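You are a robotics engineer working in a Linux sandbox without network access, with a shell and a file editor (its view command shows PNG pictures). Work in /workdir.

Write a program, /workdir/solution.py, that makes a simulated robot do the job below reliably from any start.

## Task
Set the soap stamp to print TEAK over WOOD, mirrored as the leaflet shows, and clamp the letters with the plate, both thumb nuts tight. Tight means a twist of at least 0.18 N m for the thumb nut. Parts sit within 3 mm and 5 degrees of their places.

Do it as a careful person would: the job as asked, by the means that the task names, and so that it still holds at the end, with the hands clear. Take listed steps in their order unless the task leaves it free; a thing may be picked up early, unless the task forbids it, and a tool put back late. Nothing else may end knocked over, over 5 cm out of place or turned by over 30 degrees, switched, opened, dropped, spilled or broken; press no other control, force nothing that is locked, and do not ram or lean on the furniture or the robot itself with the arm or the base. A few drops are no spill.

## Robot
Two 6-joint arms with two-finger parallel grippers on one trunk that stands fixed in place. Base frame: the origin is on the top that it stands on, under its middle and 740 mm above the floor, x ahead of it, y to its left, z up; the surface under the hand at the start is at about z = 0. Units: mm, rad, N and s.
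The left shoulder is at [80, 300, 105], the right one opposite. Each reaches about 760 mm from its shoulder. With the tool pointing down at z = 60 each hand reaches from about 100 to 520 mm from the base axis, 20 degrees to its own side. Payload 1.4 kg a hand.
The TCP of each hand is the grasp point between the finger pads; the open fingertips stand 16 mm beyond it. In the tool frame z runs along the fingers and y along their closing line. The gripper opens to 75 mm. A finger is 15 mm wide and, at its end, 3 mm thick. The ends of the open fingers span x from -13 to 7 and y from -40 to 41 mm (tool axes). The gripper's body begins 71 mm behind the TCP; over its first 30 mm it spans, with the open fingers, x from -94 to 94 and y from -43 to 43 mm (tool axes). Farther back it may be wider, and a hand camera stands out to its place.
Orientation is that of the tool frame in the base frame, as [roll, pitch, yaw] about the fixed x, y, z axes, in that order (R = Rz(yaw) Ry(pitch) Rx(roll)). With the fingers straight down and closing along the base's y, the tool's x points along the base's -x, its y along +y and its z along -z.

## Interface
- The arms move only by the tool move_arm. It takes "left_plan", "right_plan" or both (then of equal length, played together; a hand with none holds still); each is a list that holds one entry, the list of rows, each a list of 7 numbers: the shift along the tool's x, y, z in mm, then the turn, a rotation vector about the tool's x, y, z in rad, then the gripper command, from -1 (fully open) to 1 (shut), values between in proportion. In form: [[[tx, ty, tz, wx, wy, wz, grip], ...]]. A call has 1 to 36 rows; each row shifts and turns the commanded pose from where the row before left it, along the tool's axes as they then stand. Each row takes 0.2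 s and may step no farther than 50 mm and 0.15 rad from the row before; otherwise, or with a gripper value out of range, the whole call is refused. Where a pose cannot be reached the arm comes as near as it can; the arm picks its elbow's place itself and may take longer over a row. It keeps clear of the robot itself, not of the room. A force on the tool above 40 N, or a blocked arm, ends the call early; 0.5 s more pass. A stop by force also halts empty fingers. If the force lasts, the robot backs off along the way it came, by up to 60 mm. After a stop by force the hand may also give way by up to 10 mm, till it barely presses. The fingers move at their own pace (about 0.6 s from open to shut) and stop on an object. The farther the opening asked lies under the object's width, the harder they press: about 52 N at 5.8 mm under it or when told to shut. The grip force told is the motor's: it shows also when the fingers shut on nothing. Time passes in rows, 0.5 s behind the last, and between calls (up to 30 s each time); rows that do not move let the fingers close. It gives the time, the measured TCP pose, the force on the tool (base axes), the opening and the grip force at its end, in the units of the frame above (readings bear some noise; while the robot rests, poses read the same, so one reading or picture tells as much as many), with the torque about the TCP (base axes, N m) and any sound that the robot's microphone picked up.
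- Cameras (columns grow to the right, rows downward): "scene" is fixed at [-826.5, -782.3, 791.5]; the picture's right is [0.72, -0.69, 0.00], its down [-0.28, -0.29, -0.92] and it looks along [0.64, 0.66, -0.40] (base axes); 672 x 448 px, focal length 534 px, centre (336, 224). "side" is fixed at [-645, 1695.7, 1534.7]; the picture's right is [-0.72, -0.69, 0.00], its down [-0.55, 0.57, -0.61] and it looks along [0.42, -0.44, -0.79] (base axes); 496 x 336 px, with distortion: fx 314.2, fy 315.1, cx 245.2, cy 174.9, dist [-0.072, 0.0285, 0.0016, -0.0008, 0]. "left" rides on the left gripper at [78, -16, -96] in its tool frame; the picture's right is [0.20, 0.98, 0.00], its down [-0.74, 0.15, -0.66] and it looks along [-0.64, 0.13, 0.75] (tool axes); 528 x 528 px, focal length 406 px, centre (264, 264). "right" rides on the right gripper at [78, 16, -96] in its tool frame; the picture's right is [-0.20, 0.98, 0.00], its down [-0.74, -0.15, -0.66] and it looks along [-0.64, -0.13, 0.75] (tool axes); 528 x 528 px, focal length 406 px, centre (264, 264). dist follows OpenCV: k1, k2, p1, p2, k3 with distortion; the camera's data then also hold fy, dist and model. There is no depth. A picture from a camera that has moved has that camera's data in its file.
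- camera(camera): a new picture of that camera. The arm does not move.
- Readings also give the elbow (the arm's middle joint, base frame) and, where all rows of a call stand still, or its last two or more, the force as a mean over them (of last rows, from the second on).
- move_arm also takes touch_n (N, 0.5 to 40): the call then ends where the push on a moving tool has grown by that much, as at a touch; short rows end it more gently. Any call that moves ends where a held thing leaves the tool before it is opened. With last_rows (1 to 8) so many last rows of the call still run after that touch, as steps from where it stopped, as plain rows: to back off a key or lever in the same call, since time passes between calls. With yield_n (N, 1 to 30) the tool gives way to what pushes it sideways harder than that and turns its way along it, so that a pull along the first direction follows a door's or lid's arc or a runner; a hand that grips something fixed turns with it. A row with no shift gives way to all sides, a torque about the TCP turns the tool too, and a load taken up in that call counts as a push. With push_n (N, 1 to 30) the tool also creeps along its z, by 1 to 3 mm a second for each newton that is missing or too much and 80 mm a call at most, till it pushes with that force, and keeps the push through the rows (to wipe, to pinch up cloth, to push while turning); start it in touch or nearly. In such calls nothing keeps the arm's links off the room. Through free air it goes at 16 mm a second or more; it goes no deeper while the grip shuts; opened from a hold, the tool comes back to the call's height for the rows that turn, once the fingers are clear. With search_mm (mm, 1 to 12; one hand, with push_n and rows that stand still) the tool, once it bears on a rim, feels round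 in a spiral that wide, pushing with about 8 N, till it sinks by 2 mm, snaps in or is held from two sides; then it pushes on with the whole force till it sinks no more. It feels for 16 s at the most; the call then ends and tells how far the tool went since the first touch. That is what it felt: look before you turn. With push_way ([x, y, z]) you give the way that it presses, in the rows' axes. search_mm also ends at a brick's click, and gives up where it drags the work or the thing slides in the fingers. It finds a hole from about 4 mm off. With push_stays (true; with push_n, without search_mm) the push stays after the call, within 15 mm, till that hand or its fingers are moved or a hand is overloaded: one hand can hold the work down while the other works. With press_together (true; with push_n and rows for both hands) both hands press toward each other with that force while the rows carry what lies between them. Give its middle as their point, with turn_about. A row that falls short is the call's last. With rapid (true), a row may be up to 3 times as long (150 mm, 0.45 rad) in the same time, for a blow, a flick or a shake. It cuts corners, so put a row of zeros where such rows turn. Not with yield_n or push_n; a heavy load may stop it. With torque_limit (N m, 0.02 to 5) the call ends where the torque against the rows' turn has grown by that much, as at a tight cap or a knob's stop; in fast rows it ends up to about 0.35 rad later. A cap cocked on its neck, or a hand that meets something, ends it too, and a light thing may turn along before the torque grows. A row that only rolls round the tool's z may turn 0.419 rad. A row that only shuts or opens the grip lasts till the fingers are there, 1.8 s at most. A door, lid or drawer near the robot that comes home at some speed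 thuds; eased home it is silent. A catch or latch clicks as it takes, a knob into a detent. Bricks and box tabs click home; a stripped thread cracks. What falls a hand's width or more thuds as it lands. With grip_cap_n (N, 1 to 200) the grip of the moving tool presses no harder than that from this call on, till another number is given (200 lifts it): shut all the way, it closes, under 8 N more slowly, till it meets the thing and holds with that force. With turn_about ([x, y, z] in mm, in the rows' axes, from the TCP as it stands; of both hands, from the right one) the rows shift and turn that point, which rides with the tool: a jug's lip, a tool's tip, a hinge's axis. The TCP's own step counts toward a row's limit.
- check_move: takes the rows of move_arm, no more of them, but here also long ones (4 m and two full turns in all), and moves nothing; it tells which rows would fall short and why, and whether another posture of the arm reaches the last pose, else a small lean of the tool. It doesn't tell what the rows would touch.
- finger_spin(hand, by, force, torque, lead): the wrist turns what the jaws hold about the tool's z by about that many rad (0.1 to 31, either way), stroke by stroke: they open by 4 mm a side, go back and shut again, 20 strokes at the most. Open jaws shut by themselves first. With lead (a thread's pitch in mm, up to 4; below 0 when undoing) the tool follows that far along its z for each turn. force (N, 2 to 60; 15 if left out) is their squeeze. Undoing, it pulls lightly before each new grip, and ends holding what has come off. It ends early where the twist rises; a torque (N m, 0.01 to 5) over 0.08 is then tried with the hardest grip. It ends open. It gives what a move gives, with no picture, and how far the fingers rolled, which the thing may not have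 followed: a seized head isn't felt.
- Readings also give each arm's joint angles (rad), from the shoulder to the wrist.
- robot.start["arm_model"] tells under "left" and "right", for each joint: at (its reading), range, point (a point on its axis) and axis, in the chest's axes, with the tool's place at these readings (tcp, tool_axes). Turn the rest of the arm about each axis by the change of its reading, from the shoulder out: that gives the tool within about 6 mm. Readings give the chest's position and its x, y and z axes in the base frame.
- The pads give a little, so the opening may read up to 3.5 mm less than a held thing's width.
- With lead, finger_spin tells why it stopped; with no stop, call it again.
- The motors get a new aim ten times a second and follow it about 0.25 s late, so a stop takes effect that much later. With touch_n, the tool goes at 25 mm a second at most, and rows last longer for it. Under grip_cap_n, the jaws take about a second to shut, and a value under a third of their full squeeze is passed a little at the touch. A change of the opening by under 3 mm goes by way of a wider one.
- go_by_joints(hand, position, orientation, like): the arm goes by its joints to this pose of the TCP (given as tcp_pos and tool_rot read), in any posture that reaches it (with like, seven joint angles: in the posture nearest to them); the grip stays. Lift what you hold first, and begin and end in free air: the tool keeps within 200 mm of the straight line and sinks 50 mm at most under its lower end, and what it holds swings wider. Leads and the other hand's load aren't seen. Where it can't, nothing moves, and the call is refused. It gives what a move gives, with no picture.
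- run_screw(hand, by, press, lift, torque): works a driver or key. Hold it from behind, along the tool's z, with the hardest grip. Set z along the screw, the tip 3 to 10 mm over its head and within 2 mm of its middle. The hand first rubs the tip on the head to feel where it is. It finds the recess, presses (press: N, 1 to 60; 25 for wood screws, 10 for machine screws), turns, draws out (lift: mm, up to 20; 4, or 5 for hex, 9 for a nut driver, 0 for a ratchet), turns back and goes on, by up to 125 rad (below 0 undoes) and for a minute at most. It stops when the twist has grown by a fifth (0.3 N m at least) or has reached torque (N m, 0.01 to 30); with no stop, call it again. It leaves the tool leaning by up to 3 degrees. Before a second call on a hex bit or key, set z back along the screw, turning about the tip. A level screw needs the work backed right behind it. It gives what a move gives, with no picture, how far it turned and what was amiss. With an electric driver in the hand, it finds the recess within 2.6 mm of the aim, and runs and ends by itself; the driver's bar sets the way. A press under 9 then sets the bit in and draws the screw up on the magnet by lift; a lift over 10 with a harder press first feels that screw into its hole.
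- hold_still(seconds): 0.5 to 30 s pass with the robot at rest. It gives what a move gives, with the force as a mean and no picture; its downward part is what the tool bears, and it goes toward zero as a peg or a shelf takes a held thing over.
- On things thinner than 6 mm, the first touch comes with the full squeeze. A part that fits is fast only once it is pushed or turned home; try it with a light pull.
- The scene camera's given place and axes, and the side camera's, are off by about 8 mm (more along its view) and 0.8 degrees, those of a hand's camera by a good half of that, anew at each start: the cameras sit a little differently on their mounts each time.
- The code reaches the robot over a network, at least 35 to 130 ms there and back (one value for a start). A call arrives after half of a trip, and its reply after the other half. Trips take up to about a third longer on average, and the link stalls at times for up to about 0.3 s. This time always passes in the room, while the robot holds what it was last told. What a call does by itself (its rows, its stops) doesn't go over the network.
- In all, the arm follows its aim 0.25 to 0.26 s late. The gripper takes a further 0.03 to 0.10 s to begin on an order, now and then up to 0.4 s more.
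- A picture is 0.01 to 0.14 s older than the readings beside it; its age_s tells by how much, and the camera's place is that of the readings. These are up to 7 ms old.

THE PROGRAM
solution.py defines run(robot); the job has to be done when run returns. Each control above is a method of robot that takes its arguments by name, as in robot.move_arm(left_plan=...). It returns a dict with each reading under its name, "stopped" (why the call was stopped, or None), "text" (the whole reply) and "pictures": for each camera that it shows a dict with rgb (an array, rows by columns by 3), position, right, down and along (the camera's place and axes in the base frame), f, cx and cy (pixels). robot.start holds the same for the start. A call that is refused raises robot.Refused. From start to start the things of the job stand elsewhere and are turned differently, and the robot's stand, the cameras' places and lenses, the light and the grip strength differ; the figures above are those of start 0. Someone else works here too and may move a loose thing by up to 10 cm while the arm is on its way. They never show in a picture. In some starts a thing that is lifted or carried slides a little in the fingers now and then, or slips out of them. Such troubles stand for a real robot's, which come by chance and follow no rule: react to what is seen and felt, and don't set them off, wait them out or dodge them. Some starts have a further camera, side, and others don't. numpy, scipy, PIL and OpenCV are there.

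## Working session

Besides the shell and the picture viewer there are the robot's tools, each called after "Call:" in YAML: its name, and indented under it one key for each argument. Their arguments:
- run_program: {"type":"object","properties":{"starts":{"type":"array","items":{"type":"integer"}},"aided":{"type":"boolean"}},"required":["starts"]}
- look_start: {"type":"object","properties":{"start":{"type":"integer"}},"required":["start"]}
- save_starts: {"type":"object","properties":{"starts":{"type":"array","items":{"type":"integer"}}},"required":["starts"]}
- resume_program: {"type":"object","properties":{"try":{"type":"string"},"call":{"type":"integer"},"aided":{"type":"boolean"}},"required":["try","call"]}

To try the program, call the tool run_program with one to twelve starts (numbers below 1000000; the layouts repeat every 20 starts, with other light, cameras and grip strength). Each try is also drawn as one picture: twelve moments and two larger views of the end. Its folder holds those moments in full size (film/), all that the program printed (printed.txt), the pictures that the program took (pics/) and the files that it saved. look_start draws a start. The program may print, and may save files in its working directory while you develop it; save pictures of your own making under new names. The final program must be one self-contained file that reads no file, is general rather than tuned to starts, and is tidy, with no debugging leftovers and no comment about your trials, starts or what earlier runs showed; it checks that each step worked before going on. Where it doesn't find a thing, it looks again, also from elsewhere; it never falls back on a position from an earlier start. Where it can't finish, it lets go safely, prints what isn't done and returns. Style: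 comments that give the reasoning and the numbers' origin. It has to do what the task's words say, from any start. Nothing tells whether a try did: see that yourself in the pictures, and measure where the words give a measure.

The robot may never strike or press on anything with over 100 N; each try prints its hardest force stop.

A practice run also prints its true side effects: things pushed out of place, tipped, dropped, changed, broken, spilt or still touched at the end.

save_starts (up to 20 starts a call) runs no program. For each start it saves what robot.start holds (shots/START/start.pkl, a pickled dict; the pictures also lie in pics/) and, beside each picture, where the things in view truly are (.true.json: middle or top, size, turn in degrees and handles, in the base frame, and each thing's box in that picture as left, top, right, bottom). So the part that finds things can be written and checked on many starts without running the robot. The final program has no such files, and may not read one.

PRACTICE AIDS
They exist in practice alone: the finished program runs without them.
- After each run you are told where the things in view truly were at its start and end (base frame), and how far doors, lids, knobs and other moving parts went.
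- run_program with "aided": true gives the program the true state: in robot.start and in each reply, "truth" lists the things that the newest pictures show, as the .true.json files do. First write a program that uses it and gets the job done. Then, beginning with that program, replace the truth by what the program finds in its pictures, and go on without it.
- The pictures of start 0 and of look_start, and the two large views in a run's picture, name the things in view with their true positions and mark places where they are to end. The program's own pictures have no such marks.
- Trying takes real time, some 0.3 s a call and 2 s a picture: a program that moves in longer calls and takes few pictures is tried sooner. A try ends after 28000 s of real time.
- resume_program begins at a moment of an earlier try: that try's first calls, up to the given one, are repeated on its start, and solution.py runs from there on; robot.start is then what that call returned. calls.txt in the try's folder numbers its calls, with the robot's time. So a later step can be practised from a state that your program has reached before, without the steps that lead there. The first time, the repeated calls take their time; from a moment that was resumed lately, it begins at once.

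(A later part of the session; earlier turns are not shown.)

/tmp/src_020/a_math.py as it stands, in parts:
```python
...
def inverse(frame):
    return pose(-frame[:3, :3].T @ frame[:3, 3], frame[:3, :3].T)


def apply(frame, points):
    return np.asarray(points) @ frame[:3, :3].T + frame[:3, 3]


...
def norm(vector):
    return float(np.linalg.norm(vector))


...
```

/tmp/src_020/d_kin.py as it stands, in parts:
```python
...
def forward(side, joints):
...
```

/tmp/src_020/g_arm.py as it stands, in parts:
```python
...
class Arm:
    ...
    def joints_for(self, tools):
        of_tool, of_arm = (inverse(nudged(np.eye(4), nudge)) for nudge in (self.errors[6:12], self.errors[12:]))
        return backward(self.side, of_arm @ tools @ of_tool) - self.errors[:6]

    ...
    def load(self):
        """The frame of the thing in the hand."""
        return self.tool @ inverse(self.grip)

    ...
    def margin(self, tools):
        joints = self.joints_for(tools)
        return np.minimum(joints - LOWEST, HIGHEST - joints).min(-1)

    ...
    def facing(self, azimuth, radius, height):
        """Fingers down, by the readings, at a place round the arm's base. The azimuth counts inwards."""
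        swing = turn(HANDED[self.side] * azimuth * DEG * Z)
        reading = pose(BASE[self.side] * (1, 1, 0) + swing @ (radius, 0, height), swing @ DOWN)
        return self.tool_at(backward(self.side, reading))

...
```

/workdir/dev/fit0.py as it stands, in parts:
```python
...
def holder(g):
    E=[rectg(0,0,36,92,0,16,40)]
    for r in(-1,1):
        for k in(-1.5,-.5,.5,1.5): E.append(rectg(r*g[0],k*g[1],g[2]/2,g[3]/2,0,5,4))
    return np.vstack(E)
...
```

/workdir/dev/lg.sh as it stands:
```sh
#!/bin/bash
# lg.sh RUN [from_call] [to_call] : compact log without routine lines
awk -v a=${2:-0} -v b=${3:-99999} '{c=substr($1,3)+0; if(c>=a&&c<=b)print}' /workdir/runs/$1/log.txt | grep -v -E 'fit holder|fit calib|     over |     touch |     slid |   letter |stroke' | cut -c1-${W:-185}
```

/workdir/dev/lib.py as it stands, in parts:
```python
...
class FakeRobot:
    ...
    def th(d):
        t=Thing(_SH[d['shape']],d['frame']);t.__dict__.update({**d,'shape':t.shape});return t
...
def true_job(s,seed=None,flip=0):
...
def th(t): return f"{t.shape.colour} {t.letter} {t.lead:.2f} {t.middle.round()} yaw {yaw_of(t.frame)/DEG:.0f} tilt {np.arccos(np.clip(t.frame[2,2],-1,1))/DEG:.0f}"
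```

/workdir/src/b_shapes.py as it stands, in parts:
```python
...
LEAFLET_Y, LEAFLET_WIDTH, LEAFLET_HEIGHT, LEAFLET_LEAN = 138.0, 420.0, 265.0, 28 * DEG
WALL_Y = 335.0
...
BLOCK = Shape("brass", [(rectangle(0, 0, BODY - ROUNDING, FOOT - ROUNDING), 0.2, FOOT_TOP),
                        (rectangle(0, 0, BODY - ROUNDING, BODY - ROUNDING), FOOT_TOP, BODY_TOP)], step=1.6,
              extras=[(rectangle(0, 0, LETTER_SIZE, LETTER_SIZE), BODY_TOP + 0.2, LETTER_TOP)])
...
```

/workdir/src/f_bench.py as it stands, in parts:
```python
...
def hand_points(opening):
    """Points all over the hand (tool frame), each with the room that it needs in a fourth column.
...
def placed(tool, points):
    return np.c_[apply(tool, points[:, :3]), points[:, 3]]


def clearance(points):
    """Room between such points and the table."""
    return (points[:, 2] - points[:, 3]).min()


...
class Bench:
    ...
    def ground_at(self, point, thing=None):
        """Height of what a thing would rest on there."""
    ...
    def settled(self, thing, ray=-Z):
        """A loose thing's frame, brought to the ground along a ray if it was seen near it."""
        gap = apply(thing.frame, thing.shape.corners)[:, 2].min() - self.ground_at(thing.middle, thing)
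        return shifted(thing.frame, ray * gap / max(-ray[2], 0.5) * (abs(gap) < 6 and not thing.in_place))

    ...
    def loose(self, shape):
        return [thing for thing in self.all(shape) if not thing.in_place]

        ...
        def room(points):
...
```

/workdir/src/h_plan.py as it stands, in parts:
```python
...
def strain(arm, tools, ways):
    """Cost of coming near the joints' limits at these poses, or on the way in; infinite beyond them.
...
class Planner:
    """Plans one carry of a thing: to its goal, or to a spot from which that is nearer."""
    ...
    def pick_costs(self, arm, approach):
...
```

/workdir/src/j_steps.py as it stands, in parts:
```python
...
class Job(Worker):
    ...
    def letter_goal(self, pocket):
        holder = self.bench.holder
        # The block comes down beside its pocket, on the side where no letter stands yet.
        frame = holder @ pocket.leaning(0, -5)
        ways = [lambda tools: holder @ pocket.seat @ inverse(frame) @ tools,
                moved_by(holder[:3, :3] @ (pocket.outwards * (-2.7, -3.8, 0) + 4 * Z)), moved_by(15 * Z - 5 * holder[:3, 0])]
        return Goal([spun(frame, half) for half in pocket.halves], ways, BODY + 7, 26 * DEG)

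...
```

```bash
cd /workdir && ls runs | grep -E '(start8|start28|start48|start68)$'; for r in runs/020_start48 runs/019_start48 runs/018_start28; do [ -f $r/log.txt ] && (echo $r; grep -E 'SETBACK|PLAN|END' $r/log.txt | cut -c1-220 | head -30); done; cat dev/lib.py; for s in 2 3 4 5; do python3 dev/p1.py $s 8; done
```

```text
006_start8
017_start28
019_start48
021_start68
runs/019_start48
[c48 p24 t89] PLAN brass T 3.38 w3.5 [ 171. -110.   15.] yaw 157 tilt 1 | true  t  d=[ 2.7 -3.  -1.6] yaw 163.0 tilt 0
[c71 p30 t151] PLAN brass E 0.83 w5.0 [481. 152.  28.] yaw -130 tilt 0 | true  e  d=[-1.6  2.2  1.8] yaw -131.0 tilt 0
[c90 p35 t185] PLAN brass A 2.66 w3.5 [ 337. -280.   24.] yaw 50 tilt 1 | true  a  d=[ 2.1 -3.6 -2. ] yaw 50.0 tilt 0
[c105 p39 t215] PLAN brass A 3.79 w2.0 [ 289. -148.   25.] yaw -29 tilt 0 | true  a  d=[-0.8 -0.4 -0.9] yaw -29.0 tilt 0
[c125 p44 t254] PLAN brass K 3.78 w4.9 [458. -33.  22.] yaw -126 tilt 0 | true  k  d=[ 1.8  0.7 -3.8] yaw -125.0 tilt 0
[c149 p50 t304] PLAN brass W 2.17 w3.5 [652. 207.  16.] yaw 106 tilt 0 | true  w  d=[-0.2  1.  -1. ] yaw 108.0 tilt 0
[c163 p54 t332] PLAN brass W 1.90 w2.0 [ 321. -149.   25.] yaw 16 tilt 0 | true  w  d=[-1.   4.6 -0.9] yaw 14.0 tilt 0
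[c183 p59 t374] PLAN brass O 1.20 w5.7 [ 337. -345.   24.] yaw 123 tilt 1 | true  o  d=[ 2.5 -1.2 -2.4] yaw 124.0 tilt 0
[c202 p64 t410] PLAN brass O 1.66 w3.2 [263. 101.  23.] yaw 168 tilt 1 | true  o  d=[-0.2 -0.3 -2.6] yaw 167.0 tilt 0
[c222 p69 t449] PLAN brass D 2.24 w5.3 [ 355. -196.   23.] yaw 80 tilt 1 | true  d  d=[ 2.3 -2.  -3. ] yaw 81.0 tilt 0
[c252 p77 t509] PLAN steel None 0.00 w0.0 [279. -29.  22.] yaw -90 tilt 0 | true  pl d=[-0.  -0.  -0.5] yaw -90.0 tilt 0
[c299 p91 t583] SETBACK it does not lie flat on the letters' feet
[c299 p91 t583] PLAN steel None 0.00 w2.0 [394. -29.  28.] yaw -90 tilt 0 | true  pl d=[-0.  -1.  -0.3] yaw -90.0 tilt 0
[c306 p94 t593] SETBACK it is not where it was
[c306 p94 t593] PLAN steel None 0.00 w0.0 [394. -29.  28.] yaw -90 tilt 0 | true  pl d=[-0.  -1.  -0.3] yaw -90.0 tilt 0
[c314 p97 t610] SETBACK it is not where it was
[c314 p97 t610] PLAN steel None 0.00 w0.0 [394. -29.  28.] yaw -90 tilt 0 | true  pl d=[-0.  -1.  -0.3] yaw -90.0 tilt 0
[c323 p100 t635] SETBACK it is not where it was
[c461 p153 t990] END real 1015 cpu 61
import glob,pickle,time,sys
for _f in sorted(glob.glob('/workdir/src/[a-z]_*.py')): exec(compile(open(_f).read(),_f,'exec'))
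np.set_printoptions(precision=2,suppress=True,linewidth=170)
def big(shot,k=2): return cv2.resize(np.clip(shot.rgb[:,:,::-1],0,255).astype('u1'),None,fx=k,fy=k,interpolation=cv2.INTER_CUBIC)
def overlay(im,shot,shape,frame,k=2,view=None,r=14):
    m=match_edges(shot,shape,frame,shot.open_view() if view is None else view,2,True)
    if m is None: return im
    u=shot.project(frame,m[0]);res=((m[1]-u)*m[2]).sum(1)
    for p,e in zip(u,res): cv2.circle(im,tuple(np.round(((p+.5)*k-.5)*16).astype(int)),r,(0,255,0) if abs(e)<.9 else (0,0,255),-1,cv2.LINE_AA,4)
    return im
def cropat(im,u,h,k): return cv2.getRectSubPix(im,(h*k,h*k),(float((u[0]+.5)*k),float((u[1]+.5)*k)))[::-1,::-1].copy()
def mont(ims,cols,path='/workdir/pics/m.png'):
    h,w=ims[0].shape[:2];M=np.zeros((-(-len(ims)//cols)*h,cols*w,3),'u1')
    for k,i in enumerate(ims): M[k//cols*h:k//cols*h+h,k%cols*w:k%cols*w+w]=i if i.ndim==3 else i[...,None]
    cv2.imwrite(path,M)
def label(im,t): cv2.putText(im,t,(2,12),0,.4,(0,255,255),1);return im
import json
from PIL import Image
def load_run(run):
    LAG,META=pickle.load(open(f'/workdir/runs/{run}/meta.pkl','rb'))
    for m in META: m['run']=run
    return META
def load_shot(m,final=None):
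    P=sorted([p for p in glob.glob(f"/workdir/runs/{m['run']}/pics/*.png") if not p.split('/')[-1].startswith('000')],key=lambda p:int(p.split('/')[-1].split('_')[0]))
    f=P[m['pic']-1];c=json.load(open(f[:-3]+'json'));c['rgb']=np.array(Image.open(f).convert('RGB'))
    k=final or m
    s=Shot(c,m['side'],m['opening'],k['white']);s.hand=k['hand'];s.camera=m['camera'];s.joints=backward(s.side,s.reading@inverse(MOUNT[s.side]));return s
class FakeRobot:
    class Refused(Exception): pass
    def __init__(s): s.start=pickle.load(open('/workdir/shots/0/start.pkl','rb'))
_SH={'brass':BLOCK,'red':NUT,'steel':PLATE}
def job_at(m):
    "A Job as it stood at a picture of a run (errors as usual unless a state is given)"
    j=Job(FakeRobot());j.bench.set_holder(m['holder'])
    for c,f,l,ip in m['things']:
        t=Thing(_SH[c],f);t.in_place=ip;j.bench.things.append(t)
        if l: t.votes[LETTERS.index(l),0]=3
    a=[a for a in j.arms if a.side==m['side']][0];a.hand=m['hand'];a.width=m['opening']
    a.reading=a.aim=forward(a.side,a.joints_for(m['camera']@m['hand']))
    return j,a
def load_state(path):
    S=pickle.load(open(path,'rb'));j=Job(FakeRobot())
    def th(d):
        t=Thing(_SH[d['shape']],d['frame']);t.__dict__.update({**d,'shape':t.shape});return t
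    j.bench.__dict__.update({**S['bench'],'things':[th(d) for d in S['bench']['things']]});j.bench.set_holder(j.bench.holder)
    for a,d in zip(j.arms,S['arms']):
        s=Shot.__new__(Shot);s.__dict__.update(d['open_shot']);a.__dict__.update({**d,'open_shot':s,'held':d['held'] and th(d['held'])})
    return j,S['truth']
def true_layout(s):
    tr=[]
    for c in ('scene','side','left','right'):
        try: t=json.load(open(f'/workdir/shots/{s}/pics/000_{c}.true.json'))
        except FileNotFoundError: continue
        for x in (t if isinstance(t,list) else t['things']):
            if not any(y['name']==x['name'] and y['centre']==x['centre'] for y in tr): tr.append(x)
    return tr
def true_job(s,seed=None,flip=0):
    tr=true_layout(s);j=Job(FakeRobot());h=[t for t in tr if t['name']=='type holder'][0]
    j.bench.set_holder(lying_flat(*h['centre'][:2],HOLDER_TOP,h['yaw']*DEG));rng=np.random.default_rng(seed)
    for a in j.arms:
        if seed is not None: a.errors=USUAL_ERRORS+ERROR_SPREADS*rng.normal(size=18)*np.r_[[.8]*6,[.5]*12]
        a.open_shot=Shot(j.robot.start['pictures'][a.side],a.side,75,np.ones(3))
    for t in tr:
        n=t['name'];sh=BLOCK if 'block' in n else NUT if 'nut' in n else PLATE if 'plate' in n else None
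        if sh is None: continue
        R=turn(t['yaw']*DEG*Z)@turn((1-2*flip)*t['tilt']*DEG*(Y if t['tilt']==90 else X))
        f=pose(np.array(t['centre'])-R@sh.middle,R)
        low=apply(f,sh.corners)[:,2].min();f[2,3]+=(t['foot_top_z'][0] if t['tilt']<5 else max(t['foot_top_z'][0],j.bench.ground_at(f[:3,3]) if sh is BLOCK else 0))-low
        th=Thing(sh,f);th.worth=.004
        if sh is BLOCK: th.votes[LETTERS.index(n[7].upper()),0]=3
        j.bench.things.append(th)
    j.bench.search_anew();return j

def job_of(run,pic):
    "Job as at a picture, with the calibration of the survey"
    j,truth=load_state(f'/workdir/runs/{run}/state_survey.pkl');m=[m for m in load_run(run) if m['pic']==pic][0]
    j.bench.things=[]
    for c,f,l,ip in m['things']:
        t=Thing(_SH[c],f);t.in_place=ip;t.worth=.004;j.bench.things.append(t)
        if l: t.votes[LETTERS.index(l),0]=3
    a=[a for a in j.arms if a.side==m['side']][0];a.width=m['opening'];a.reading=a.aim=forward(a.side,a.joints_for(m['camera']@m['hand']))
    if m['held']: a.held=Thing(_SH[m['held']],a.tool@inverse(m['grip']));a.grip=a.first_grip=m['grip']
    return j,a,m
def th(t): return f"{t.shape.colour} {t.letter} {t.lead:.2f} {t.middle.round()} yaw {yaw_of(t.frame)/DEG:.0f} tilt {np.arccos(np.clip(t.frame[2,2],-1,1))/DEG:.0f}"
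8 T:l E:l A:rl K:r W:NONE(654,206) O:r O:r D:r P:r n:l n~:rr 5s
8 T:l E:ll A:rl K:r W:NONE(654,206) O:r O:r D:r P:r n:l n~:rr 5s
8 T:l E:ll A:rl K:r W:NONE(654,206) O:r O:r D:r P:r n:l n~:rr 5s
8 T:l E:ll A:rl K:r W:NONE(654,206) O:r O:r D:r P:r n:l n~:rr 5s
```

```bash
cd /workdir && cat src/g_arm.py src/d_kin.py
```

```text
# ----------------------------------------------------------------------------------------------
# An arm
# ----------------------------------------------------------------------------------------------

TRAVEL_HEIGHT = 72.0        # for the lowest point in the hand: the set letters reach up to 53 mm
PAD = np.array([-1.5, 0.0, 11.0])       # middle of the part of the pads that grips, in the tool's frame
SAFE_MARGIN = 0.035         # rad from a joint's limit; the commanded pose is known to about 0.01


# Where an arm truly is differs from its readings by offsets of the six joints, a nudge of the tool
# and a nudge of the whole arm. Gravity bends the shoulder down and tips the trunk a little.
USUAL_ERRORS = np.r_[0, 0.015, 0, 0, 0, 0, 1.3, 0, -1.5, 0, 0, 0, 0, 0, 0, 0, -0.014, 0]
ERROR_SPREADS = np.r_[[0.025] * 6, [0.8] * 3, [0.003] * 3, 5, 3, 2, 0.005, 0.01, 0.015]


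class Setback(Exception):
    """A step went wrong, but can be begun anew."""


class Arm:
    """Poses are true ones, as well as the calibration knows them, unless they are called readings."""

    def __init__(self, robot, side, bench):
        self.robot, self.side, self.bench = robot, side, bench
        self.errors = USUAL_ERRORS
        self.hand, self.white = inverse(MOUNT[side]), np.ones(3)
        self.order = -1.0                   # the gripper's command
        self.held, self.grip = None, None   # the thing in the hand, and the tool's pose in its frame
        self.first_grip = None              # that pose as the fingers closed
        self.take_readings(robot.start)
        self.aim = self.reading             # the reading that the present command should give
        self.astray = False                 # whether the last move ended far from its aim
        self.open_shot = None               # any picture with the fingers open

    def take_readings(self, reply):
        position, angles = reply[self.side + "_tcp_pos"], reply[self.side + "_tool_rot"]
        self.reading = pose(position, Rotation.from_euler("xyz", angles).as_matrix())
        self.width = reply[self.side + "_width"]
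        self.force, self.torque = np.array(reply[self.side + "_ft_force"]), np.array(reply[self.side + "_torque"])

    def tool_at(self, joints, errors=None):
        errors = self.errors if errors is None else errors
        return nudged(nudged(np.eye(4), errors[12:]) @ forward(self.side, joints + errors[:6]), errors[6:12])

    def joints_for(self, tools):
        of_tool, of_arm = (inverse(nudged(np.eye(4), nudge)) for nudge in (self.errors[6:12], self.errors[12:]))
        return backward(self.side, of_arm @ tools @ of_tool) - self.errors[:6]

    @property
    def joints(self):
        return backward(self.side, self.reading)

    @property
    def tool(self):
        return self.tool_at(self.joints)

    @property
    def load(self):
        """The frame of the thing in the hand."""
        return self.tool @ inverse(self.grip)

    @property
    def dropped(self):
        return self.held is not None and self.width < 6

    def closed_on(self, width):
        """The pads give: the opening may read up to 3.5 mm less than the width."""
        return -4.5 < self.width - width < 2

    @property
    def slid(self):
        """Whether the thing has moved so far in the fingers that it has to be taken anew."""
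        return (norm(apply(self.grip, PAD) - apply(self.first_grip, PAD)) > 5.5
                or norm(difference(self.grip, self.first_grip)[3:]) > 14 * DEG)

    def margin(self, tools):
        joints = self.joints_for(tools)
        return np.minimum(joints - LOWEST, HIGHEST - joints).min(-1)

    def keeps_off_robot(self, tools):
        """Whether the forearm stays clear of the mast, and the hand of the other arm."""
        other = BASE[self.side][:2] * (1, -1)
        wrists = tools[..., :3, 3] - tools[..., :3, :3] @ WRIST_TO_TCP
        room = np.minimum(*(np.linalg.norm(place[..., :2] - other, axis=-1) for place in (wrists, tools[..., :3, 3])))
        return (room > 220) & (self.joints_for(tools)[..., 0] < 80 * DEG)

    def outline(self, opening=None):
        """The points of the hand and of what it holds, in the tool's frame."""
        points = hand_points(self.width if opening is None else opening)
        if self.held is None:
            return points
        load = apply(inverse(self.grip), np.vstack([self.held.shape.corners, self.held.shape.edges[::5, :3]]))
        return np.vstack([points, np.c_[load, np.zeros(len(load))]])

    # Pictures

    def shoot(self):
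        shot = Shot(self.robot.camera(camera=self.side)["pictures"][self.side], self.side, self.width, self.white)
        self.reading = shot.reading @ inverse(MOUNT[self.side])
        self.place_camera(shot)
        return shot

    def place_camera(self, shot):
        shot.hand = self.hand
        shot.joints = backward(self.side, shot.reading @ inverse(MOUNT[self.side]))
        shot.camera = self.tool_at(shot.joints) @ inverse(self.hand)

    # Moves

    def send(self, rows, pressing=False, **options):
        """Plays rows, 36 to a call. Returns the last reply; its "stopped" tells of an early end."""
        for start in range(0, len(rows), 36):
            part = [[float(value) for value in row] for row in rows[start:start + 36]]
            try:
                reply = self.robot.move_arm(**{self.side + "_plan": [part]}, **options)
            except self.robot.Refused as refusal:
                raise Setback(refusal) from refusal
            self.take_readings(reply)
            way = [self.aim]
            for row in part:
                way += [nudged(way[-1], np.array(row[:6]) * share) for share in np.linspace(0, 1, 9)[1:]]
            if reply["stopped"]:    # the command stays on the rows' line, as far as the tool got
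                self.aim = min(way, key=lambda there: norm(difference(there, self.reading) * (1, 1, 1, 300, 300, 300)))
                break
            self.aim = way[-1]
        # The soft joints come to rest about 1 mm off at random, and more with a load. So the aim
        # is drawn only part of the way to where they rest, unless the arm has found its own way.
        lag = difference(self.aim, self.reading)
        dbg("lag", self, lag, reply)  #DBG
        self.astray = norm(lag[:3]) > 14 or norm(lag[3:]) > 0.07
        self.aim = nudged(self.aim, lag * (1 if self.astray else 0 if pressing else 0.4))
        return reply

    def rows_through(self, readings, pace):
        """Rows from the commanded pose through these poses, slower at both ends. Pace is in mm a row."""
        poses = [self.aim, *readings]
        steps = [difference(a, b) for a, b in zip(poses, poses[1:])]
        lengths = np.r_[0, np.cumsum([max(norm(s[:3]), 300 * norm(s[3:]), 1e-6) for s in steps])]
        marks = [0.0]
        while marks[-1] < lengths[-1]:
            marks.append(marks[-1] + min(pace, 6 + 0.7 * marks[-1], 4 + 0.45 * (lengths[-1] - marks[-1])))
        rows, here = [], self.aim
        for mark in np.array(marks[1:]) * lengths[-1] / marks[-1]:
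            i = min(np.searchsorted(lengths, mark, side="right"), len(steps)) - 1
            there = nudged(poses[i], steps[i] * (mark - lengths[i]) / (lengths[i + 1] - lengths[i]))
            rows.append([*difference(here, there), self.order])
            here = there
        return rows

    def glide(self, *tools, pace=12.0, **options):
        """A short move in straight lines. Returns whether it ended at a limit of the torque."""
        if self.margin(np.array(tools)).min() < 0:
            raise Setback("that pose is out of reach")
        rows = self.rows_through([forward(self.side, self.joints_for(tool)) for tool in tools], pace)
        stopped = self.send(rows + [[0] * 6 + [self.order]], **options)["stopped"]
        if stopped and ("torque_limit" not in options or self.dropped):
            raise Setback(stopped)
        return bool(stopped)

    def lift(self, height):
        points = np.zeros((1, 4))
        way = self.raised(self.joints, points, self.tool[2, 3] + height)
        self.send(self.rows_through([forward(self.side, joints) for joints in way[1:]], 12) + [[0] * 6 + [self.order]])
        if self.dropped:
            raise Setback("it has slipped out of the fingers")

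    def relax(self):
        """Takes the command back to where the tool is, so that it presses on nothing."""
        self.glide(self.tool, pace=4, pressing=True)

    def order_opening(self, opening):
        """The fingers go to that opening during the next move."""
        self.order = float(np.clip(1 - opening / (FULL_OPENING / 2), -1, 1))

    def set_opening(self, opening):
        self.order_opening(opening)
        self.send([[0] * 6 + [self.order]], pressing=True)

    def raised(self, joints, points, height=TRAVEL_HEIGHT):
        """Joint angles step by step up to that height: straight up, or else from the shoulder."""
        way = [joints]
        while len(way) < 40:
            tool = self.tool_at(way[-1])
            lacking = height - clearance(placed(tool, points))
            if lacking < 1:
                break
            higher = shifted(tool, min(lacking, 8) * Z)
            way.append(self.joints_for(higher) if self.margin(higher) > SAFE_MARGIN else way[-1] - (0, 0.015, 0, 0, 0, 0))
        return way

    def route(self, goal, opening=None):
        """Joint angles up, over and down to the goal that keep off all known things, or None."""
        points, room = self.outline(opening), self.bench.obstacles(self.held)
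        # Within a few millimetres sideways there is no need to go up first.
        height = TRAVEL_HEIGHT if norm((goal - self.tool)[:2, 3]) > 45 or norm(difference(self.tool, goal)[3:]) > 0.3 else 0
        up, down = self.raised(self.joints, points, height), self.raised(self.joints_for(goal), points, height)[::-1]

        def room_at(joints):
            return room(placed(self.tool_at(joints), points))

        def drawn_in(joints, radius):
            middle = backward(self.side, pose(BASE[self.side] + (radius, 0, 50), DOWN))
            return np.r_[joints[0], middle[1:5], joints[5]]

        if any(room_at(joints) < min(1.0, room_at(end) - 1) for way, end in ((up, up[0]), (down, down[-1])) for joints in way):
            return None
        needed = min(10, room_at(up[-1]) - 1, room_at(down[0]) - 1)
        detours = [[]] + [[drawn_in(joints, radius) for joints in ends] for radius in (300, 230, 150)
                          for ends in ([down[0]], [up[-1]], [up[-1], down[0]])]
        for detour in detours:
            corners, over = [up[-1], *detour, down[0]], []
            for a, b in zip(corners, corners[1:]):
                over += [self.raised(joints, points, height)[-1]
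                         for joints in np.linspace(a, b, 2 + int(np.abs(b - a).max() / 0.05))[1:]]
            if all(room_at(joints) > needed for joints in over):
                return up[1:] + over + down[1:]
        return None

    def travel(self, goal, opening=None):
        way = self.route(goal, opening) if self.margin(goal) > 0 else None
        if way is None:
            raise Setback("there is no free way")
        rows = self.rows_through([forward(self.side, joints) for joints in way], 42.0 if self.held is None else 30.0)
        reply = self.send(rows + [[0] * 6 + [self.order]] * 2)
        if reply["stopped"] or self.astray:
            raise Setback(reply["stopped"] or "the arm does not get there")

    def facing(self, azimuth, radius, height):
        """Fingers down, by the readings, at a place round the arm's base. The azimuth counts inwards."""
        swing = turn(HANDED[self.side] * azimuth * DEG * Z)
        reading = pose(BASE[self.side] * (1, 1, 0) + swing @ (radius, 0, height), swing @ DOWN)
        return self.tool_at(backward(self.side, reading))

    def park(self):
        """Out of the other arm's way, and clear of the work and of the wall."""
        room, points = self.bench.obstacles(), hand_points(FULL_OPENING)
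        goal = max((self.facing(azimuth, 170, 160) for azimuth in (-40, -20, 0)),
                   key=lambda tool: min(10, room(placed(tool, points))))
        if norm(self.tool[:3, 3] - goal[:3, 3]) > 40:
            self.travel(goal)
# ----------------------------------------------------------------------------------------------
# The arms' geometry, from robot.start["arm_model"] taken back to zero angles
# ----------------------------------------------------------------------------------------------

BASE = {side: np.array([60.0, -300.0 * sign, 105.0]) for side, sign in HANDED.items()}
SHOULDER, UPPER_ARM, FOREARM, WRIST_DROP = 20.0, 264.0, np.array([245.0, 0, 60.0]), 74.0
WRIST_TO_TCP = np.array([44.0, 0, 166.3])
LOWEST = np.array([-2.583, -1.536, 0.45, -1.536, 0.035, -2.059])      # at 0.24 the elbow is straight
HIGHEST = np.array([3.019, 2.059, 3.054, 1.536, 3.107, 2.059])
DOWN = np.diag([-1.0, 1.0, -1.0])       # fingers down, the camera looking along the base's x


def forward(side, joints):
    sign = HANDED[side]
    swing, shoulder, elbow, bend, lean, roll = joints
    pitch = turn((shoulder + elbow + bend - np.pi) * Y)
    wrist = (SHOULDER * X + turn(shoulder * Y) @ (UPPER_ARM * Z)
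             + turn((shoulder + elbow - np.pi / 2) * Y) @ FOREARM - pitch @ (WRIST_DROP * Z))
    tool = pitch @ turn(-sign * (lean - np.pi / 2) * X) @ turn(-sign * roll * Z) @ DOWN
    return pose(BASE[side], turn(sign * swing * Z)) @ pose(wrist + tool @ WRIST_TO_TCP, tool)


def corner_angle(side, other_side, opposite):
    return np.arccos(np.clip((side ** 2 + other_side ** 2 - opposite ** 2) / (2 * side * other_side), -1, 1))


def backward(side, tool):
    """Joint angles for a tool pose, or for an array of them. Out of reach, the elbow is past its limit."""
    sign = HANDED[side]
    wrist = tool[..., :3, 3] - tool[..., :3, :3] @ WRIST_TO_TCP - BASE[side]
    swing = np.arctan2(wrist[..., 1], wrist[..., 0])
    axes = tool[..., :3, :3] @ DOWN
    cos, sin = np.cos(swing)[..., None], np.sin(swing)[..., None]
    ahead, across = cos * axes[..., 0, :] + sin * axes[..., 1, :], cos * axes[..., 1, :] - sin * axes[..., 0, :]
    pitch = np.arctan2(ahead[..., 2], axes[..., 2, 2])
    lean, roll = -np.arcsin(np.clip(across[..., 2], -1, 1)), np.arctan2(across[..., 0], across[..., 1])
    out = np.hypot(wrist[..., 0], wrist[..., 1]) - SHOULDER + WRIST_DROP * np.sin(pitch)
    up = wrist[..., 2] + WRIST_DROP * np.cos(pitch)
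    span, forearm = np.hypot(out, up), norm(FOREARM)
    shoulder = np.arctan2(out, up) - corner_angle(UPPER_ARM, span, forearm)
    elbow = np.pi - corner_angle(UPPER_ARM, forearm, span) + np.arctan2(FOREARM[2], FOREARM[0])
    return np.stack([sign * swing, shoulder, elbow, pitch + np.pi - shoulder - elbow,
                     np.pi / 2 - sign * lean, -sign * roll], -1)
```

```bash
cd /workdir && cat > /tmp/t1.py <<'E'
def dbg(*a):pass
exec(open('/workdir/dev/lib.py').read())
j=true_job(8,208,0);b=j.bench
for a in j.arms: a.reading=a.aim=forward(a.side,a.joints_for(a.facing(-40,170,160)))
t=[t for t in b.loose(BLOCK) if t.letter=='W'][0];print(th(t),t.frame, b.settled(t), b.ground_at(t.middle,t))
p=[p for p in j.pockets if p.letter=='W'][0]
pl=Planner(j.arms,b,t,j.letter_goal(p))
for ap in pl.grips.approaches:
    for a in j.arms:
        fr=b.settled(t);tools=fr@pl.grips.poses@ap.skew
        print(a.side,ap.opening,ap.room,np.isfinite(pl.pick_costs(a,ap)).sum(),np.isfinite(strain(a,tools,[drawn_back])).sum(), (np.isfinite(strain(a,tools,[drawn_back]))&(tools[:,2,2]<-.5)).sum())
E
python3 /tmp/t1.py; cat src/f_bench.py
```

```text
brass W 3.00 [654. 206.  17.] yaw 108 tilt 0 [[ -0.31  -0.95   0.   654.  ]
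 [  0.95  -0.31   0.   206.  ]
 [  0.     0.     1.    -0.2 ]
 [  0.     0.     0.     1.  ]] [[ -0.31  -0.95   0.   654.  ]
 [  0.95  -0.31   0.   206.  ]
 [  0.     0.     1.    -0.2 ]
 [  0.     0.     0.     1.  ]] 0.0
right 28.0 1.2 0 0 0
left 28.0 1.2 0 91 34
right 22.0 1.2 0 0 0
left 22.0 1.2 0 91 34
right 31.0 1.2 0 3 0
left 31.0 1.2 0 114 50
right 31.0 1.2 0 0 0
left 31.0 1.2 0 85 55
right 31.0 1.2 0 0 0
left 31.0 1.2 0 79 32
right 31.0 1.2 0 0 0
left 31.0 1.2 0 96 32
right 31.0 1.2 0 3 0
left 31.0 1.2 0 120 56
right 31.0 1.2 0 0 0
left 31.0 1.2 0 97 68
right 31.0 1.2 0 0 0
left 31.0 1.2 0 110 46
right 31.0 1.2 0 6 0
left 31.0 1.2 0 116 44
right 31.0 1.2 0 0 0
left 31.0 1.2 0 63 31
right 31.0 1.2 0 0 0
left 31.0 1.2 0 117 69
right 31.0 1.2 0 3 0
left 31.0 1.2 0 108 44
right 31.0 1.2 0 4 0
left 31.0 1.2 0 116 52
right 31.0 1.2 0 0 0
left 31.0 1.2 0 82 49
right 31.0 1.2 0 0 0
left 31.0 1.2 0 129 89
right 23.0 -1 0 0 0
left 23.0 -1 0 91 34
right 23.0 -2.5 0 0 0
left 23.0 -2.5 0 91 34
# ----------------------------------------------------------------------------------------------
# What is known to lie on the bench
# ----------------------------------------------------------------------------------------------

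def plain_to_see(rays):
    """Whether a part would be found along these rays to the camera: it is near enough, not seen
    too flat, and not from straight above, where it mirrors the lamp."""
    distance = np.linalg.norm(rays, axis=-1)
    return (distance < 370) & (np.cos(56 * DEG) * distance < rays[..., 2]) & (rays[..., 2] < np.cos(14 * DEG) * distance)


def hand_points(opening):
    """Points all over the hand (tool frame), each with the room that it needs in a fourth column.

    The room grows away from the fingertips, since the hand's tilt is only known to 2 degrees or so.
    """
    points = []
    sections = FINGER_SECTIONS[::-1]
    for z in (16, 13, 9, 5, 0, -6, -13, -21, -32, -45, -58):
        far, near, thick = (np.interp(z, sections[:, 0], sections[:, i]) for i in (1, 2, 3))
        points += [(x, sign * (opening / 2 + outwards), z, (16 - z) / 30) for sign in (-1, 1)
                   for x in np.linspace(far, near, 4 if z > -10 else 5) for outwards in (0, thick)]
    points += [(x, y, -71, 4) for x in np.linspace(-94, 94, 13) for y in np.linspace(-43, 43, 6)]
    points += [(x, y, z, 6) for x in (-94, -47, 0, 47, 98) for y in (-43, 0, 43) for z in (-101, -135)]
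    points += [(*-WRIST_TO_TCP, 85)]        # the wrist, whose motor stands out
    return np.array(points)


def placed(tool, points):
    return np.c_[apply(tool, points[:, :3]), points[:, 3]]


def clearance(points):
    """Room between such points and the table."""
    return (points[:, 2] - points[:, 3]).min()


class Thing:
    """A block, a nut or the plate."""

    def __init__(self, shape, frame):
        self.shape, self.frame, self.worth = shape, frame, 0.0
        self.votes = np.zeros((len(LETTERS), 4))        # for each letter at each quarter turn of the frame
        self.in_place = False       # put where it is to end
        self.looks = []             # poses of the tool from which it was looked at closely
        self.bad_grips = []         # arms and poses of the tool with which it could not be taken
        self.bad_spots = []         # places where it could not be set down

    @property
    def middle(self):
        return apply(self.frame, self.shape.middle)

    @property
    def upright(self):
        return self.frame[2, 2] > 0.97

    @property
    def letter(self):
        return LETTERS[self.votes.max(1).argmax()] if self.votes.any() else None

    @property
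    def symmetric(self):
        return self.letter in ("O", "N", "I")

    @property
    def lead(self):
        """By how much its letter, this way round, leads all other readings."""
        rivals = self.votes.copy()
        rivals[self.votes.max(1).argmax(), ::2 if self.symmetric else 4] = 0
        return self.votes.max() - rivals.max()

    @property
    def known(self):
        """A lying block shows its letter at such a slant that it may well be misread."""
        return self.shape is not BLOCK or self.upright and self.lead > SURE

    def absorb(self, sighting, newest_counts=False):
        """Takes over what a picture shows, where that is better than what was known."""
        count = {BLOCK: 4 if sighting.frame[2, 2] > 0.9 else 2, NUT: 12, PLATE: 2}[self.shape]
        twins = [spun(sighting.frame, 2 * np.pi * i / count) for i in range(count)]
        steps = int(np.argmin([norm(difference(self.frame, twin)[3:]) for twin in twins]))
        alike = norm(difference(self.frame, twins[steps])[3:]) < 0.5
        if newest_counts or sighting.worth > 0.9 * self.worth and (alike or sighting.merit > 0.6):
            self.frame, self.worth = twins[steps], sighting.worth
            self.votes *= alike
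        elif not alike:
            return
        if self.shape is BLOCK:
            # Older votes fade, so that good views can overrule them.
            self.votes *= 1 - 0.1 * min(sighting.votes.max(), 2)
            self.votes += np.roll(sighting.votes, -steps * 4 // count, 1)
            best = self.votes[self.votes.max(1).argmax()]
            quarter = int((best[:2] + best[2:] if self.symmetric else best).argmax())
            self.frame, self.votes = spun(self.frame, quarter * np.pi / 2), np.roll(self.votes, -quarter, 1)


class Bench:
    """The fixtures, placed by the holder's frame, and the loose things among them."""

    def __init__(self):
        self.holder, self.things = None, []
        # Boxes, as frame and half sizes, and how far they are padded. The robot refuses to bring a
        # hand within 70 mm of the axis of an arm's base.
        self.fixtures = [(pose(), (56, 56, 100), 0), (pose(-75 * X), (45, 35, 600), 0)]      # the mast
        self.fixtures += [(pose(base * (1, 1, 0)), (0, 0, 100), 76) for base in BASE.values()]
        # The places to search: all within the arms' reach.
        self.cells = np.array([(x, y, 20.0) for x in range(80, 720, 30) for y in range(-540, 541, 30)
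                               if np.hypot(x - 60, abs(y) - 300) < 680])
        self.wanting = np.ones(len(self.cells), int)        # in how many more pictures each is to be seen
        self.last_loss = np.array([350.0, 0, 0])            # a search spreads from here

    def search_anew(self, around=None):
        room = self.obstacles(fixtures_only=True)
        self.wanting = np.array([int(room(np.r_[cell + 20 * Z, 0][None]) > 8) for cell in self.cells])
        if around is not None:
            # What is lost mostly lies close by, but may be hidden or washed out in any one picture.
            self.last_loss = around
            self.wanting[np.linalg.norm((self.cells - around)[:, :2], axis=1) < 130] *= 2
        for thing in self.things:
            thing.looks = thing.looks[-1:]

    def set_holder(self, frame):
        self.holder = frame
        self.leaflet = frame @ pose((0, LEAFLET_Y, -HOLDER_TOP), turn(-LEAFLET_LEAN * X))
        length, depth, height = HOLDER_SIZE
        slope = LEAFLET_HEIGHT / np.cos(LEAFLET_LEAN)
        boxes = [((0, BOARD_Y, -HOLDER_TOP), (BOARD_SIZE[0] / 2, BOARD_SIZE[1] / 2, BOARD_TOP)),
                 (-height * Z, (length / 2, depth / 2, height)),
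                 (-height * Z, (length / 2 + 12, 22, 7)), (-height * Z, (52, depth / 2 + 12, 7)),      # its stops
                 ((0, LEAFLET_Y + 100, -HOLDER_TOP), (LEAFLET_WIDTH / 2, 100, 4)),     # the leaflet's foot
                 ((0, LEAFLET_Y + 140, 0), (130, 60, 120)),                            # and its prop
                 ((0, WALL_Y + 100, 0), (2000, 100, 2000))]
        for side in (-1, 1):
            boxes += [(side * STUD_X * X, (3, 3, STUD_TOP)), ((side * RESTS_X, RESTS_Y, -HOLDER_TOP), (6, 46, RESTS_TOP))]
        self.fixtures[4:] = [(frame @ pose(middle), half, 0) for middle, half in boxes]
        self.fixtures += [(self.leaflet @ pose((0, 4, slope / 2)), (LEAFLET_WIDTH / 2, 4, slope / 2), 6)]

    @property
    def on_rests(self):
        return self.holder @ pose((0, RESTS_Y, RESTS_TOP - HOLDER_TOP))

    def ground_at(self, point, thing=None):
        """Height of what a thing would rest on there."""
        for plate in self.all(PLATE):
            if plate is not thing and (np.abs(apply(inverse(plate.frame), point)[:2]) < PLATE.corners.max(0)[:2] - 4).all():
                return plate.frame[2, 3] + PLATE_SIZE[2]
        x, y, _ = apply(inverse(self.holder), point)
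        if abs(x) < HOLDER_SIZE[0] / 2 - 4 and abs(y) < HOLDER_SIZE[1] / 2 - 4:
            return HOLDER_TOP
        return BOARD_TOP if self.inside_board(point) > 0 else 0.0

    def settled(self, thing, ray=-Z):
        """A loose thing's frame, brought to the ground along a ray if it was seen near it."""
        gap = apply(thing.frame, thing.shape.corners)[:, 2].min() - self.ground_at(thing.middle, thing)
        return shifted(thing.frame, ray * gap / max(-ray[2], 0.5) * (abs(gap) < 6 and not thing.in_place))

    def inside_board(self, point):
        return (np.array(BOARD_SIZE) / 2 - np.abs(apply(inverse(self.holder), point)[:2] - (0, BOARD_Y))).min()

    def all(self, shape):
        return [thing for thing in self.things if thing.shape is shape]

    def loose(self, shape):
        return [thing for thing in self.all(shape) if not thing.in_place]

    def obstacles(self, ignoring=None, fixtures_only=False):
        """Returns a function that gives the least room left round points of four columns."""
        boxes = [(*box, False) for box in self.fixtures]
        for thing in self.things:
            if thing is not ignoring and not fixtures_only:
                solids = thing.shape.solids if thing.shape is BLOCK else [thing.shape.corners]
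                frame = self.settled(thing)
                boxes += [(frame @ pose((solid.max(0) + solid.min(0)) / 2), np.ptp(solid, axis=0) / 2, 0.3, not thing.in_place)
                          for solid in solids]
        frames, halves, paddings, loose = (np.array(column, float) for column in zip(*boxes))
        into = np.linalg.inv(frames)[:, :3]

        def room(points):
            middle = points[:, :3].mean(0)
            extent = np.linalg.norm(points[:, :3] - middle, axis=1).max() + points[:, 3].max() + 30
            near = (np.abs(into[..., :3] @ middle + into[..., 3]) - halves).max(1) - paddings < extent
            beyond = np.abs(into[near, :, :3] @ points[:, :3].T + into[near, :, 3:]) - halves[near, :, None]
            distance = np.linalg.norm(np.maximum(beyond, 0), axis=1) + np.minimum(beyond.max(1), 0) - paddings[near, None]
            # Under the hand's body a loose thing is out of the camera's sight, so it gets twice the room.
            distance -= loose[near, None] * np.minimum(points[:, 3], 5)
            return (np.minimum(distance.min(0, initial=np.inf), points[:, 2]) - points[:, 3]).min()

        return room

    def behind_leaflet(self, eye, points):
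        eye, points = apply(inverse(self.leaflet), eye), apply(inverse(self.leaflet), np.atleast_2d(points))
        crossing = eye + (points - eye) * eye[1] / np.minimum(eye[1] - points[:, 1:2], -1e-6)
        return (points[:, 1] > -5) & (np.abs(crossing[:, 0]) < LEAFLET_WIDTH / 2 + 15)

    def take_in(self, shot, view, target=None):
        """Brings the things up to date with a picture. Returns whether it shows the target."""
        shown = self.update(shot, view, BLOCK, target) + self.update(shot, view, NUT, target)
        if target in self.loose(PLATE) or not self.all(PLATE):
            shown += self.update_plate(shot, view)
        self.wanting -= (shot.look_up(shot.well_inside(view & (glare(shot.rgb) < 0.5)), shot.pixel_of(self.cells))
                         & ~self.behind_leaflet(shot.camera[:3, 3], self.cells)
                         & plain_to_see(shot.camera[:3, 3] - self.cells))
        return target in shown

    def update_plate(self, shot, view):
        view = view & (shot.cover([(shot.seen_from_here(thing.frame), BLOCK) for thing in self.all(BLOCK)], 3) == 0)
        sighting = find_plate(shot, view, [plate.frame for plate in self.all(PLATE)])
        if sighting is None:
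            return []
        if not self.all(PLATE):
            self.things.append(Thing(PLATE, sighting.frame))
        self.all(PLATE)[0].absorb(sighting, True)
        return self.all(PLATE)

    def sightings(self, shot, view, shape, target):
        """The loose blocks, or nuts, in a picture, best first. The target is first sought where it was."""
        eye, taken = shot.camera[:3, 3], [thing for thing in self.all(shape) if thing.in_place]
        expected = [sight(shot, shape, self.settled(target, unit(target.middle - eye)), view)] if target in self.loose(shape) else []
        expected = [sighting for sighting in expected if sighting.share > 0.55 and sighting.in_view > 0.5]
        taken += [sighting for sighting in expected if sighting.share > 0.75]
        rest = view & (shot.cover([(shot.seen_from_here(one.frame), shape) for one in taken], 13) == 0)
        others = [sighting for sighting in find_parts(shot, shape, rest, self.ground_at)
                  if not self.behind_leaflet(eye, sighting.middle)[0]
                  and all(norm(one.middle - sighting.middle) > 15 for one in taken)]
        for sighting in expected:
            rivals = [other for other in others if norm(other.middle - sighting.middle) < 15]
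            if all(rival.share < sighting.share + 0.12 for rival in rivals):
                return [sighting] + sorted(set(others) - set(rivals), key=lambda other: -other.worth)
        return sorted(others, key=lambda other: -other.worth)

    def update(self, shot, view, shape, target):
        """Matches the blocks, or the nuts, in a picture to the known ones. Returns those that it shows well."""
        unseen, shown = self.loose(shape), []
        for sighting in self.sightings(shot, view, shape, target):
            thing = min(unseen, key=lambda one: norm(one.middle - sighting.middle), default=None)
            # Errors of the camera's pose grow with the distance; so did those of the earlier sighting.
            if thing is None or norm(thing.middle - sighting.middle) > 14 + 0.04 * sighting.distance:
                crowded = any(norm(one.middle - sighting.middle) < 16 for one in self.all(shape))
                if sighting.merit < 0.6 or sighting.in_view < 0.6 or crowded:
                    continue
                thing = Thing(shape, sighting.frame)
                self.things.append(thing)
            else:
                unseen.remove(thing)
            shown += [thing] * (sighting.share > 0.55)
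            thing.absorb(sighting, thing is target and thing in shown)
        self.forget_missing(shot, view, unseen)
        return shown

    def forget_missing(self, shot, view, things):
        """Drops things whose place is in plain view and shows nothing of their colour."""
        for thing in things:
            frame = shot.seen_from_here(thing.frame)
            place = view & (shot.paint(shot.blank(), frame, thing.shape.solids) > 0)
            whole = shot.look_up(view, shot.project(frame, thing.shape.edges[:, :3])).mean() > 0.85
            if whole and place.any() and norm(frame[:3, 3]) < 340:
                if (evidence_of(shot, thing.shape.colour, view)[place] > -0.1).mean() < 0.1:
                    self.things.remove(thing)
                    if thing.known or thing.looks:
                        self.search_anew(thing.middle)

    def free_spots(self, thing):
        """Frames in which a thing can be set down: flat and empty, on the board or close beside it."""
        if thing.shape is PLATE:
            return np.array([self.on_rests, spun(self.on_rests, np.pi)])
        room = self.obstacles(thing)
        spots = [np.r_[cell[:2], self.ground_at(cell)] for cell in self.cells[self.cells[:, 0] < 480]
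                 if abs(self.inside_board(cell)) > 24 and self.inside_board(cell) > -90
                 and all(norm((cell - bad)[:2]) > 45 for bad in thing.bad_spots)]
        ring = np.c_[np.vstack([(0, 0), polygon(0, 0, 16, 6), polygon(0, 0, 32, 14)]), np.full(21, 6), np.zeros(21)]
        return np.array([lying_flat(*spot, yaw * DEG) for spot in spots
                         if spot[2] <= BOARD_TOP and room(ring + np.r_[spot, 0]) > 2.5 for yaw in range(0, 360, 15)])
```

```bash
cd /workdir && cat >> /tmp/t1.py <<'E'
print([th(x) for x in b.things if norm(x.middle-t.middle)<150], LEAFLET_Y, LEAFLET_WIDTH, WALL_Y, b.holder[:3,3])
a=j.arms[1];ap=pl.grips.approaches[0];tools=b.settled(t)@pl.grips.poses
ok=np.flatnonzero(np.isfinite(strain(a,tools,[drawn_back]))&(tools[:,2,2]<-.5))
fx=b.fixtures
for i in ok[:12]:
    pts=placed(tools[i],hand_points(28));r=[]
    for f,h,pad in fx:
        be=np.abs(apply(inverse(f),pts[:,:3]))-h;d=np.linalg.norm(np.maximum(be,0),axis=1)+np.minimum(be.max(1),0)-pad-pts[:,3];r.append(d.min())
    print(i,tools[i][:3,2].round(2),round(pl.room(pts),1),np.argmin(r),round(min(r),1),round(clearance(pts),1))
E
python3 /tmp/t1.py | tail -14; python3 - <<'E'
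import json
for c in ('scene',):
    t=json.load(open(f'/workdir/shots/8/pics/000_{c}.true.json'))
    for x in (t if isinstance(t,list) else t['things']): print(x['name'],x['centre'],x.get('size'),x.get('yaw'),x.get('tilt'))
E
```

```text
left 23.0 -2.5 0 91 34
['brass W 3.00 [654. 206.  17.] yaw 108 tilt 0'] 138.0 420.0 335.0 [397.  -30.   24.2]
152 [ 0.26 -0.79 -0.56] -10.0 15 17.1 -10.0
153 [ 0.26 -0.79 -0.56] -10.0 15 14.2 -10.0
154 [ 0.26 -0.79 -0.56] -10.0 15 20.1 -10.0
155 [ 0.26 -0.79 -0.56] -10.0 15 11.7 -10.0
156 [ 0.26 -0.79 -0.56] -10.0 15 22.5 -10.0
157 [ 0.26 -0.79 -0.56] -18.0 15 16.6 -18.0
158 [ 0.26 -0.79 -0.56] -18.0 15 12.8 -18.0
159 [ 0.26 -0.79 -0.56] -18.0 15 20.5 -18.0
640 [ 0.79  0.26 -0.56] -17.9 15 -17.9 -12.5
641 [ 0.79  0.26 -0.56] -16.1 15 -15.3 -12.5
642 [ 0.79  0.26 -0.56] -20.4 15 -20.4 -12.5
643 [ 0.79  0.26 -0.56] -14.8 15 -13.2 -12.5
letter t block [171.0, -108.0, 17.0] [15.0, 20.0, 34.0] 163.0 0
letter e block [485.0, 149.0, 26.0] [15.0, 20.0, 34.0] -131.0 0
letter a block [338.0, -277.0, 26.0] [15.0, 20.0, 34.0] 50.0 0
letter k block [459.0, -34.0, 26.0] [15.0, 20.0, 34.0] -125.0 0
letter w block [654.0, 206.0, 17.0] [15.0, 20.0, 34.0] 108.0 0
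letter o block [338.0, -345.0, 26.0] [15.0, 20.0, 34.0] 124.0 0
letter o block [265.0, 100.0, 26.0] [15.0, 20.0, 34.0] 167.0 0
letter d block [356.0, -195.0, 26.0] [15.0, 20.0, 34.0] 81.0 0
keeper plate [282.0, -30.0, 22.0] [180.0, 58.0, 5.0] -90.0 0
thumb nut [435.0, 284.0, 17.0] [28.0, 28.0, 16.0] 142.0 0
thumb nut [206.0, -169.0, 11.0] [28.0, 28.0, 16.0] 112.0 40
letter n block [452.0, -305.0, 26.0] [15.0, 20.0, 34.0] -90.0 0
letter i block [387.0, 245.0, 26.0] [15.0, 20.0, 34.0] 90.0 0
letter l block [452.0, 190.0, 26.0] [15.0, 20.0, 34.0] -90.0 0
type holder [397.0, -30.0, 24.0] [184.0, 72.0, 30.0] -90.0 0
stamp board [367.0, -30.0, 10.0] [850.0, 300.0, 19.0] -90.0 0
```

```bash
cd /workdir && cat >> /tmp/t1.py <<'E'
print('---')
for i in ok[12:]:
    pts=placed(tools[i],hand_points(28));r=[]
    for f,h,pad in fx:
        be=np.abs(apply(inverse(f),pts[:,:3]))-h;d=np.linalg.norm(np.maximum(be,0),axis=1)+np.minimum(be.max(1),0)-pad-pts[:,3];r.append(d.min())
    print(i,tools[i][:3,2].round(2),round(pl.room(pts),1),np.argmin(r),round(min(r),1),round(clearance(pts),1),a.margin(tools[i]).round(3))
E
python3 /tmp/t1.py | sed -n '/---/,$p'; W=220 dev/lg.sh 019_start48 149 156; diff <(sed -n '/^def hand_points/,/^def placed/p' /tmp/src_020/f_bench.py) <(sed -n '/^def hand_points/,/^def placed/p' src/f_bench.py); diff <(sed -n '/def set_holder/,/def on_rests/p' /tmp/src_020/f_bench.py) <(sed -n '/def set_holder/,/def on_rests/p' src/f_bench.py)
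```

```text
---
644 [ 0.79  0.26 -0.56] -22.5 15 -22.5 -12.5 0.915
645 [ 0.79  0.26 -0.56] -21.6 15 -21.6 -20.5 0.959
646 [ 0.79  0.26 -0.56] -20.5 15 -18.3 -20.5 0.982
647 [ 0.79  0.26 -0.56] -25.0 15 -25.0 -20.5 0.937
648 [ 0.73  0.24 -0.64] -24.5 15 -24.5 0.4 0.784
649 [ 0.73  0.24 -0.64] -22.0 15 -22.0 0.4 0.803
650 [ 0.73  0.24 -0.64] -27.0 15 -27.0 0.4 0.764
651 [ 0.73  0.24 -0.64] -19.9 15 -19.9 0.4 0.819
652 [ 0.73  0.24 -0.64] -29.1 15 -29.1 0.4 0.748
653 [ 0.73  0.24 -0.64] -28.3 15 -28.3 -7.6 0.801
654 [ 0.73  0.24 -0.64] -24.9 15 -24.9 -7.6 0.826
655 [ 0.73  0.24 -0.64] -31.6 15 -31.6 -7.6 0.775
656 [ 0.66  0.21 -0.72] -32.9 15 -32.9 13.4 0.582
657 [ 0.66  0.21 -0.72] -30.4 15 -30.4 13.4 0.606
658 [ 0.66  0.21 -0.72] -35.5 15 -35.5 13.4 0.557
659 [ 0.66  0.21 -0.72] -28.3 15 -28.3 13.4 0.625
660 [ 0.66  0.21 -0.72] -37.6 15 -37.6 13.4 0.536
661 [ 0.66  0.21 -0.72] -36.7 15 -36.7 5.4 0.604
662 [ 0.66  0.21 -0.72] -33.3 15 -33.3 5.4 0.635
663 [ 0.66  0.21 -0.72] -40.1 15 -40.1 5.4 0.571
667 [ 0.53  0.17 -0.83] -45.7 15 -45.7 16.7 0.076
670 [ 0.53  0.17 -0.83] -50.7 15 -50.7 8.7 0.106
[c149 p50 t304] PLAN brass W 2.17 w3.5 [652. 207.  16.] yaw 106 tilt 0 | true  w  d=[-0.2  1.  -1. ] yaw 108.0 tilt 0
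[c149 p50 t304]      left relay 31.0 [  0.  25. -22.] grip [ 0.   7.4 33.3] z [-0.   -0.56 -0.83] joints [ 2. 52. 60. 27. 68. 12.] cpu 27
[c151 p51 t310]   take W 2.03 w4.8 [ 1.75 -1.99 -0.35] [-0.57  1.14 -0.44] | true  w  d=[ 1.   3.5 -1.3] yaw 108.0 tilt 0
[c153 p52 t312]   take W 1.90 w5.3 [0.86 0.93 0.91] [-0.1   0.52 -0.7 ] | true  w  d=[-1.4  1.7 -0.1] yaw 108.0 tilt 0
[c155 p52 t316]   grip w 14.4 miss [ 0.29 -0.4  -1.12] [-0.45  0.05  0.11] f [-0.4  0.4 -0.3]
```

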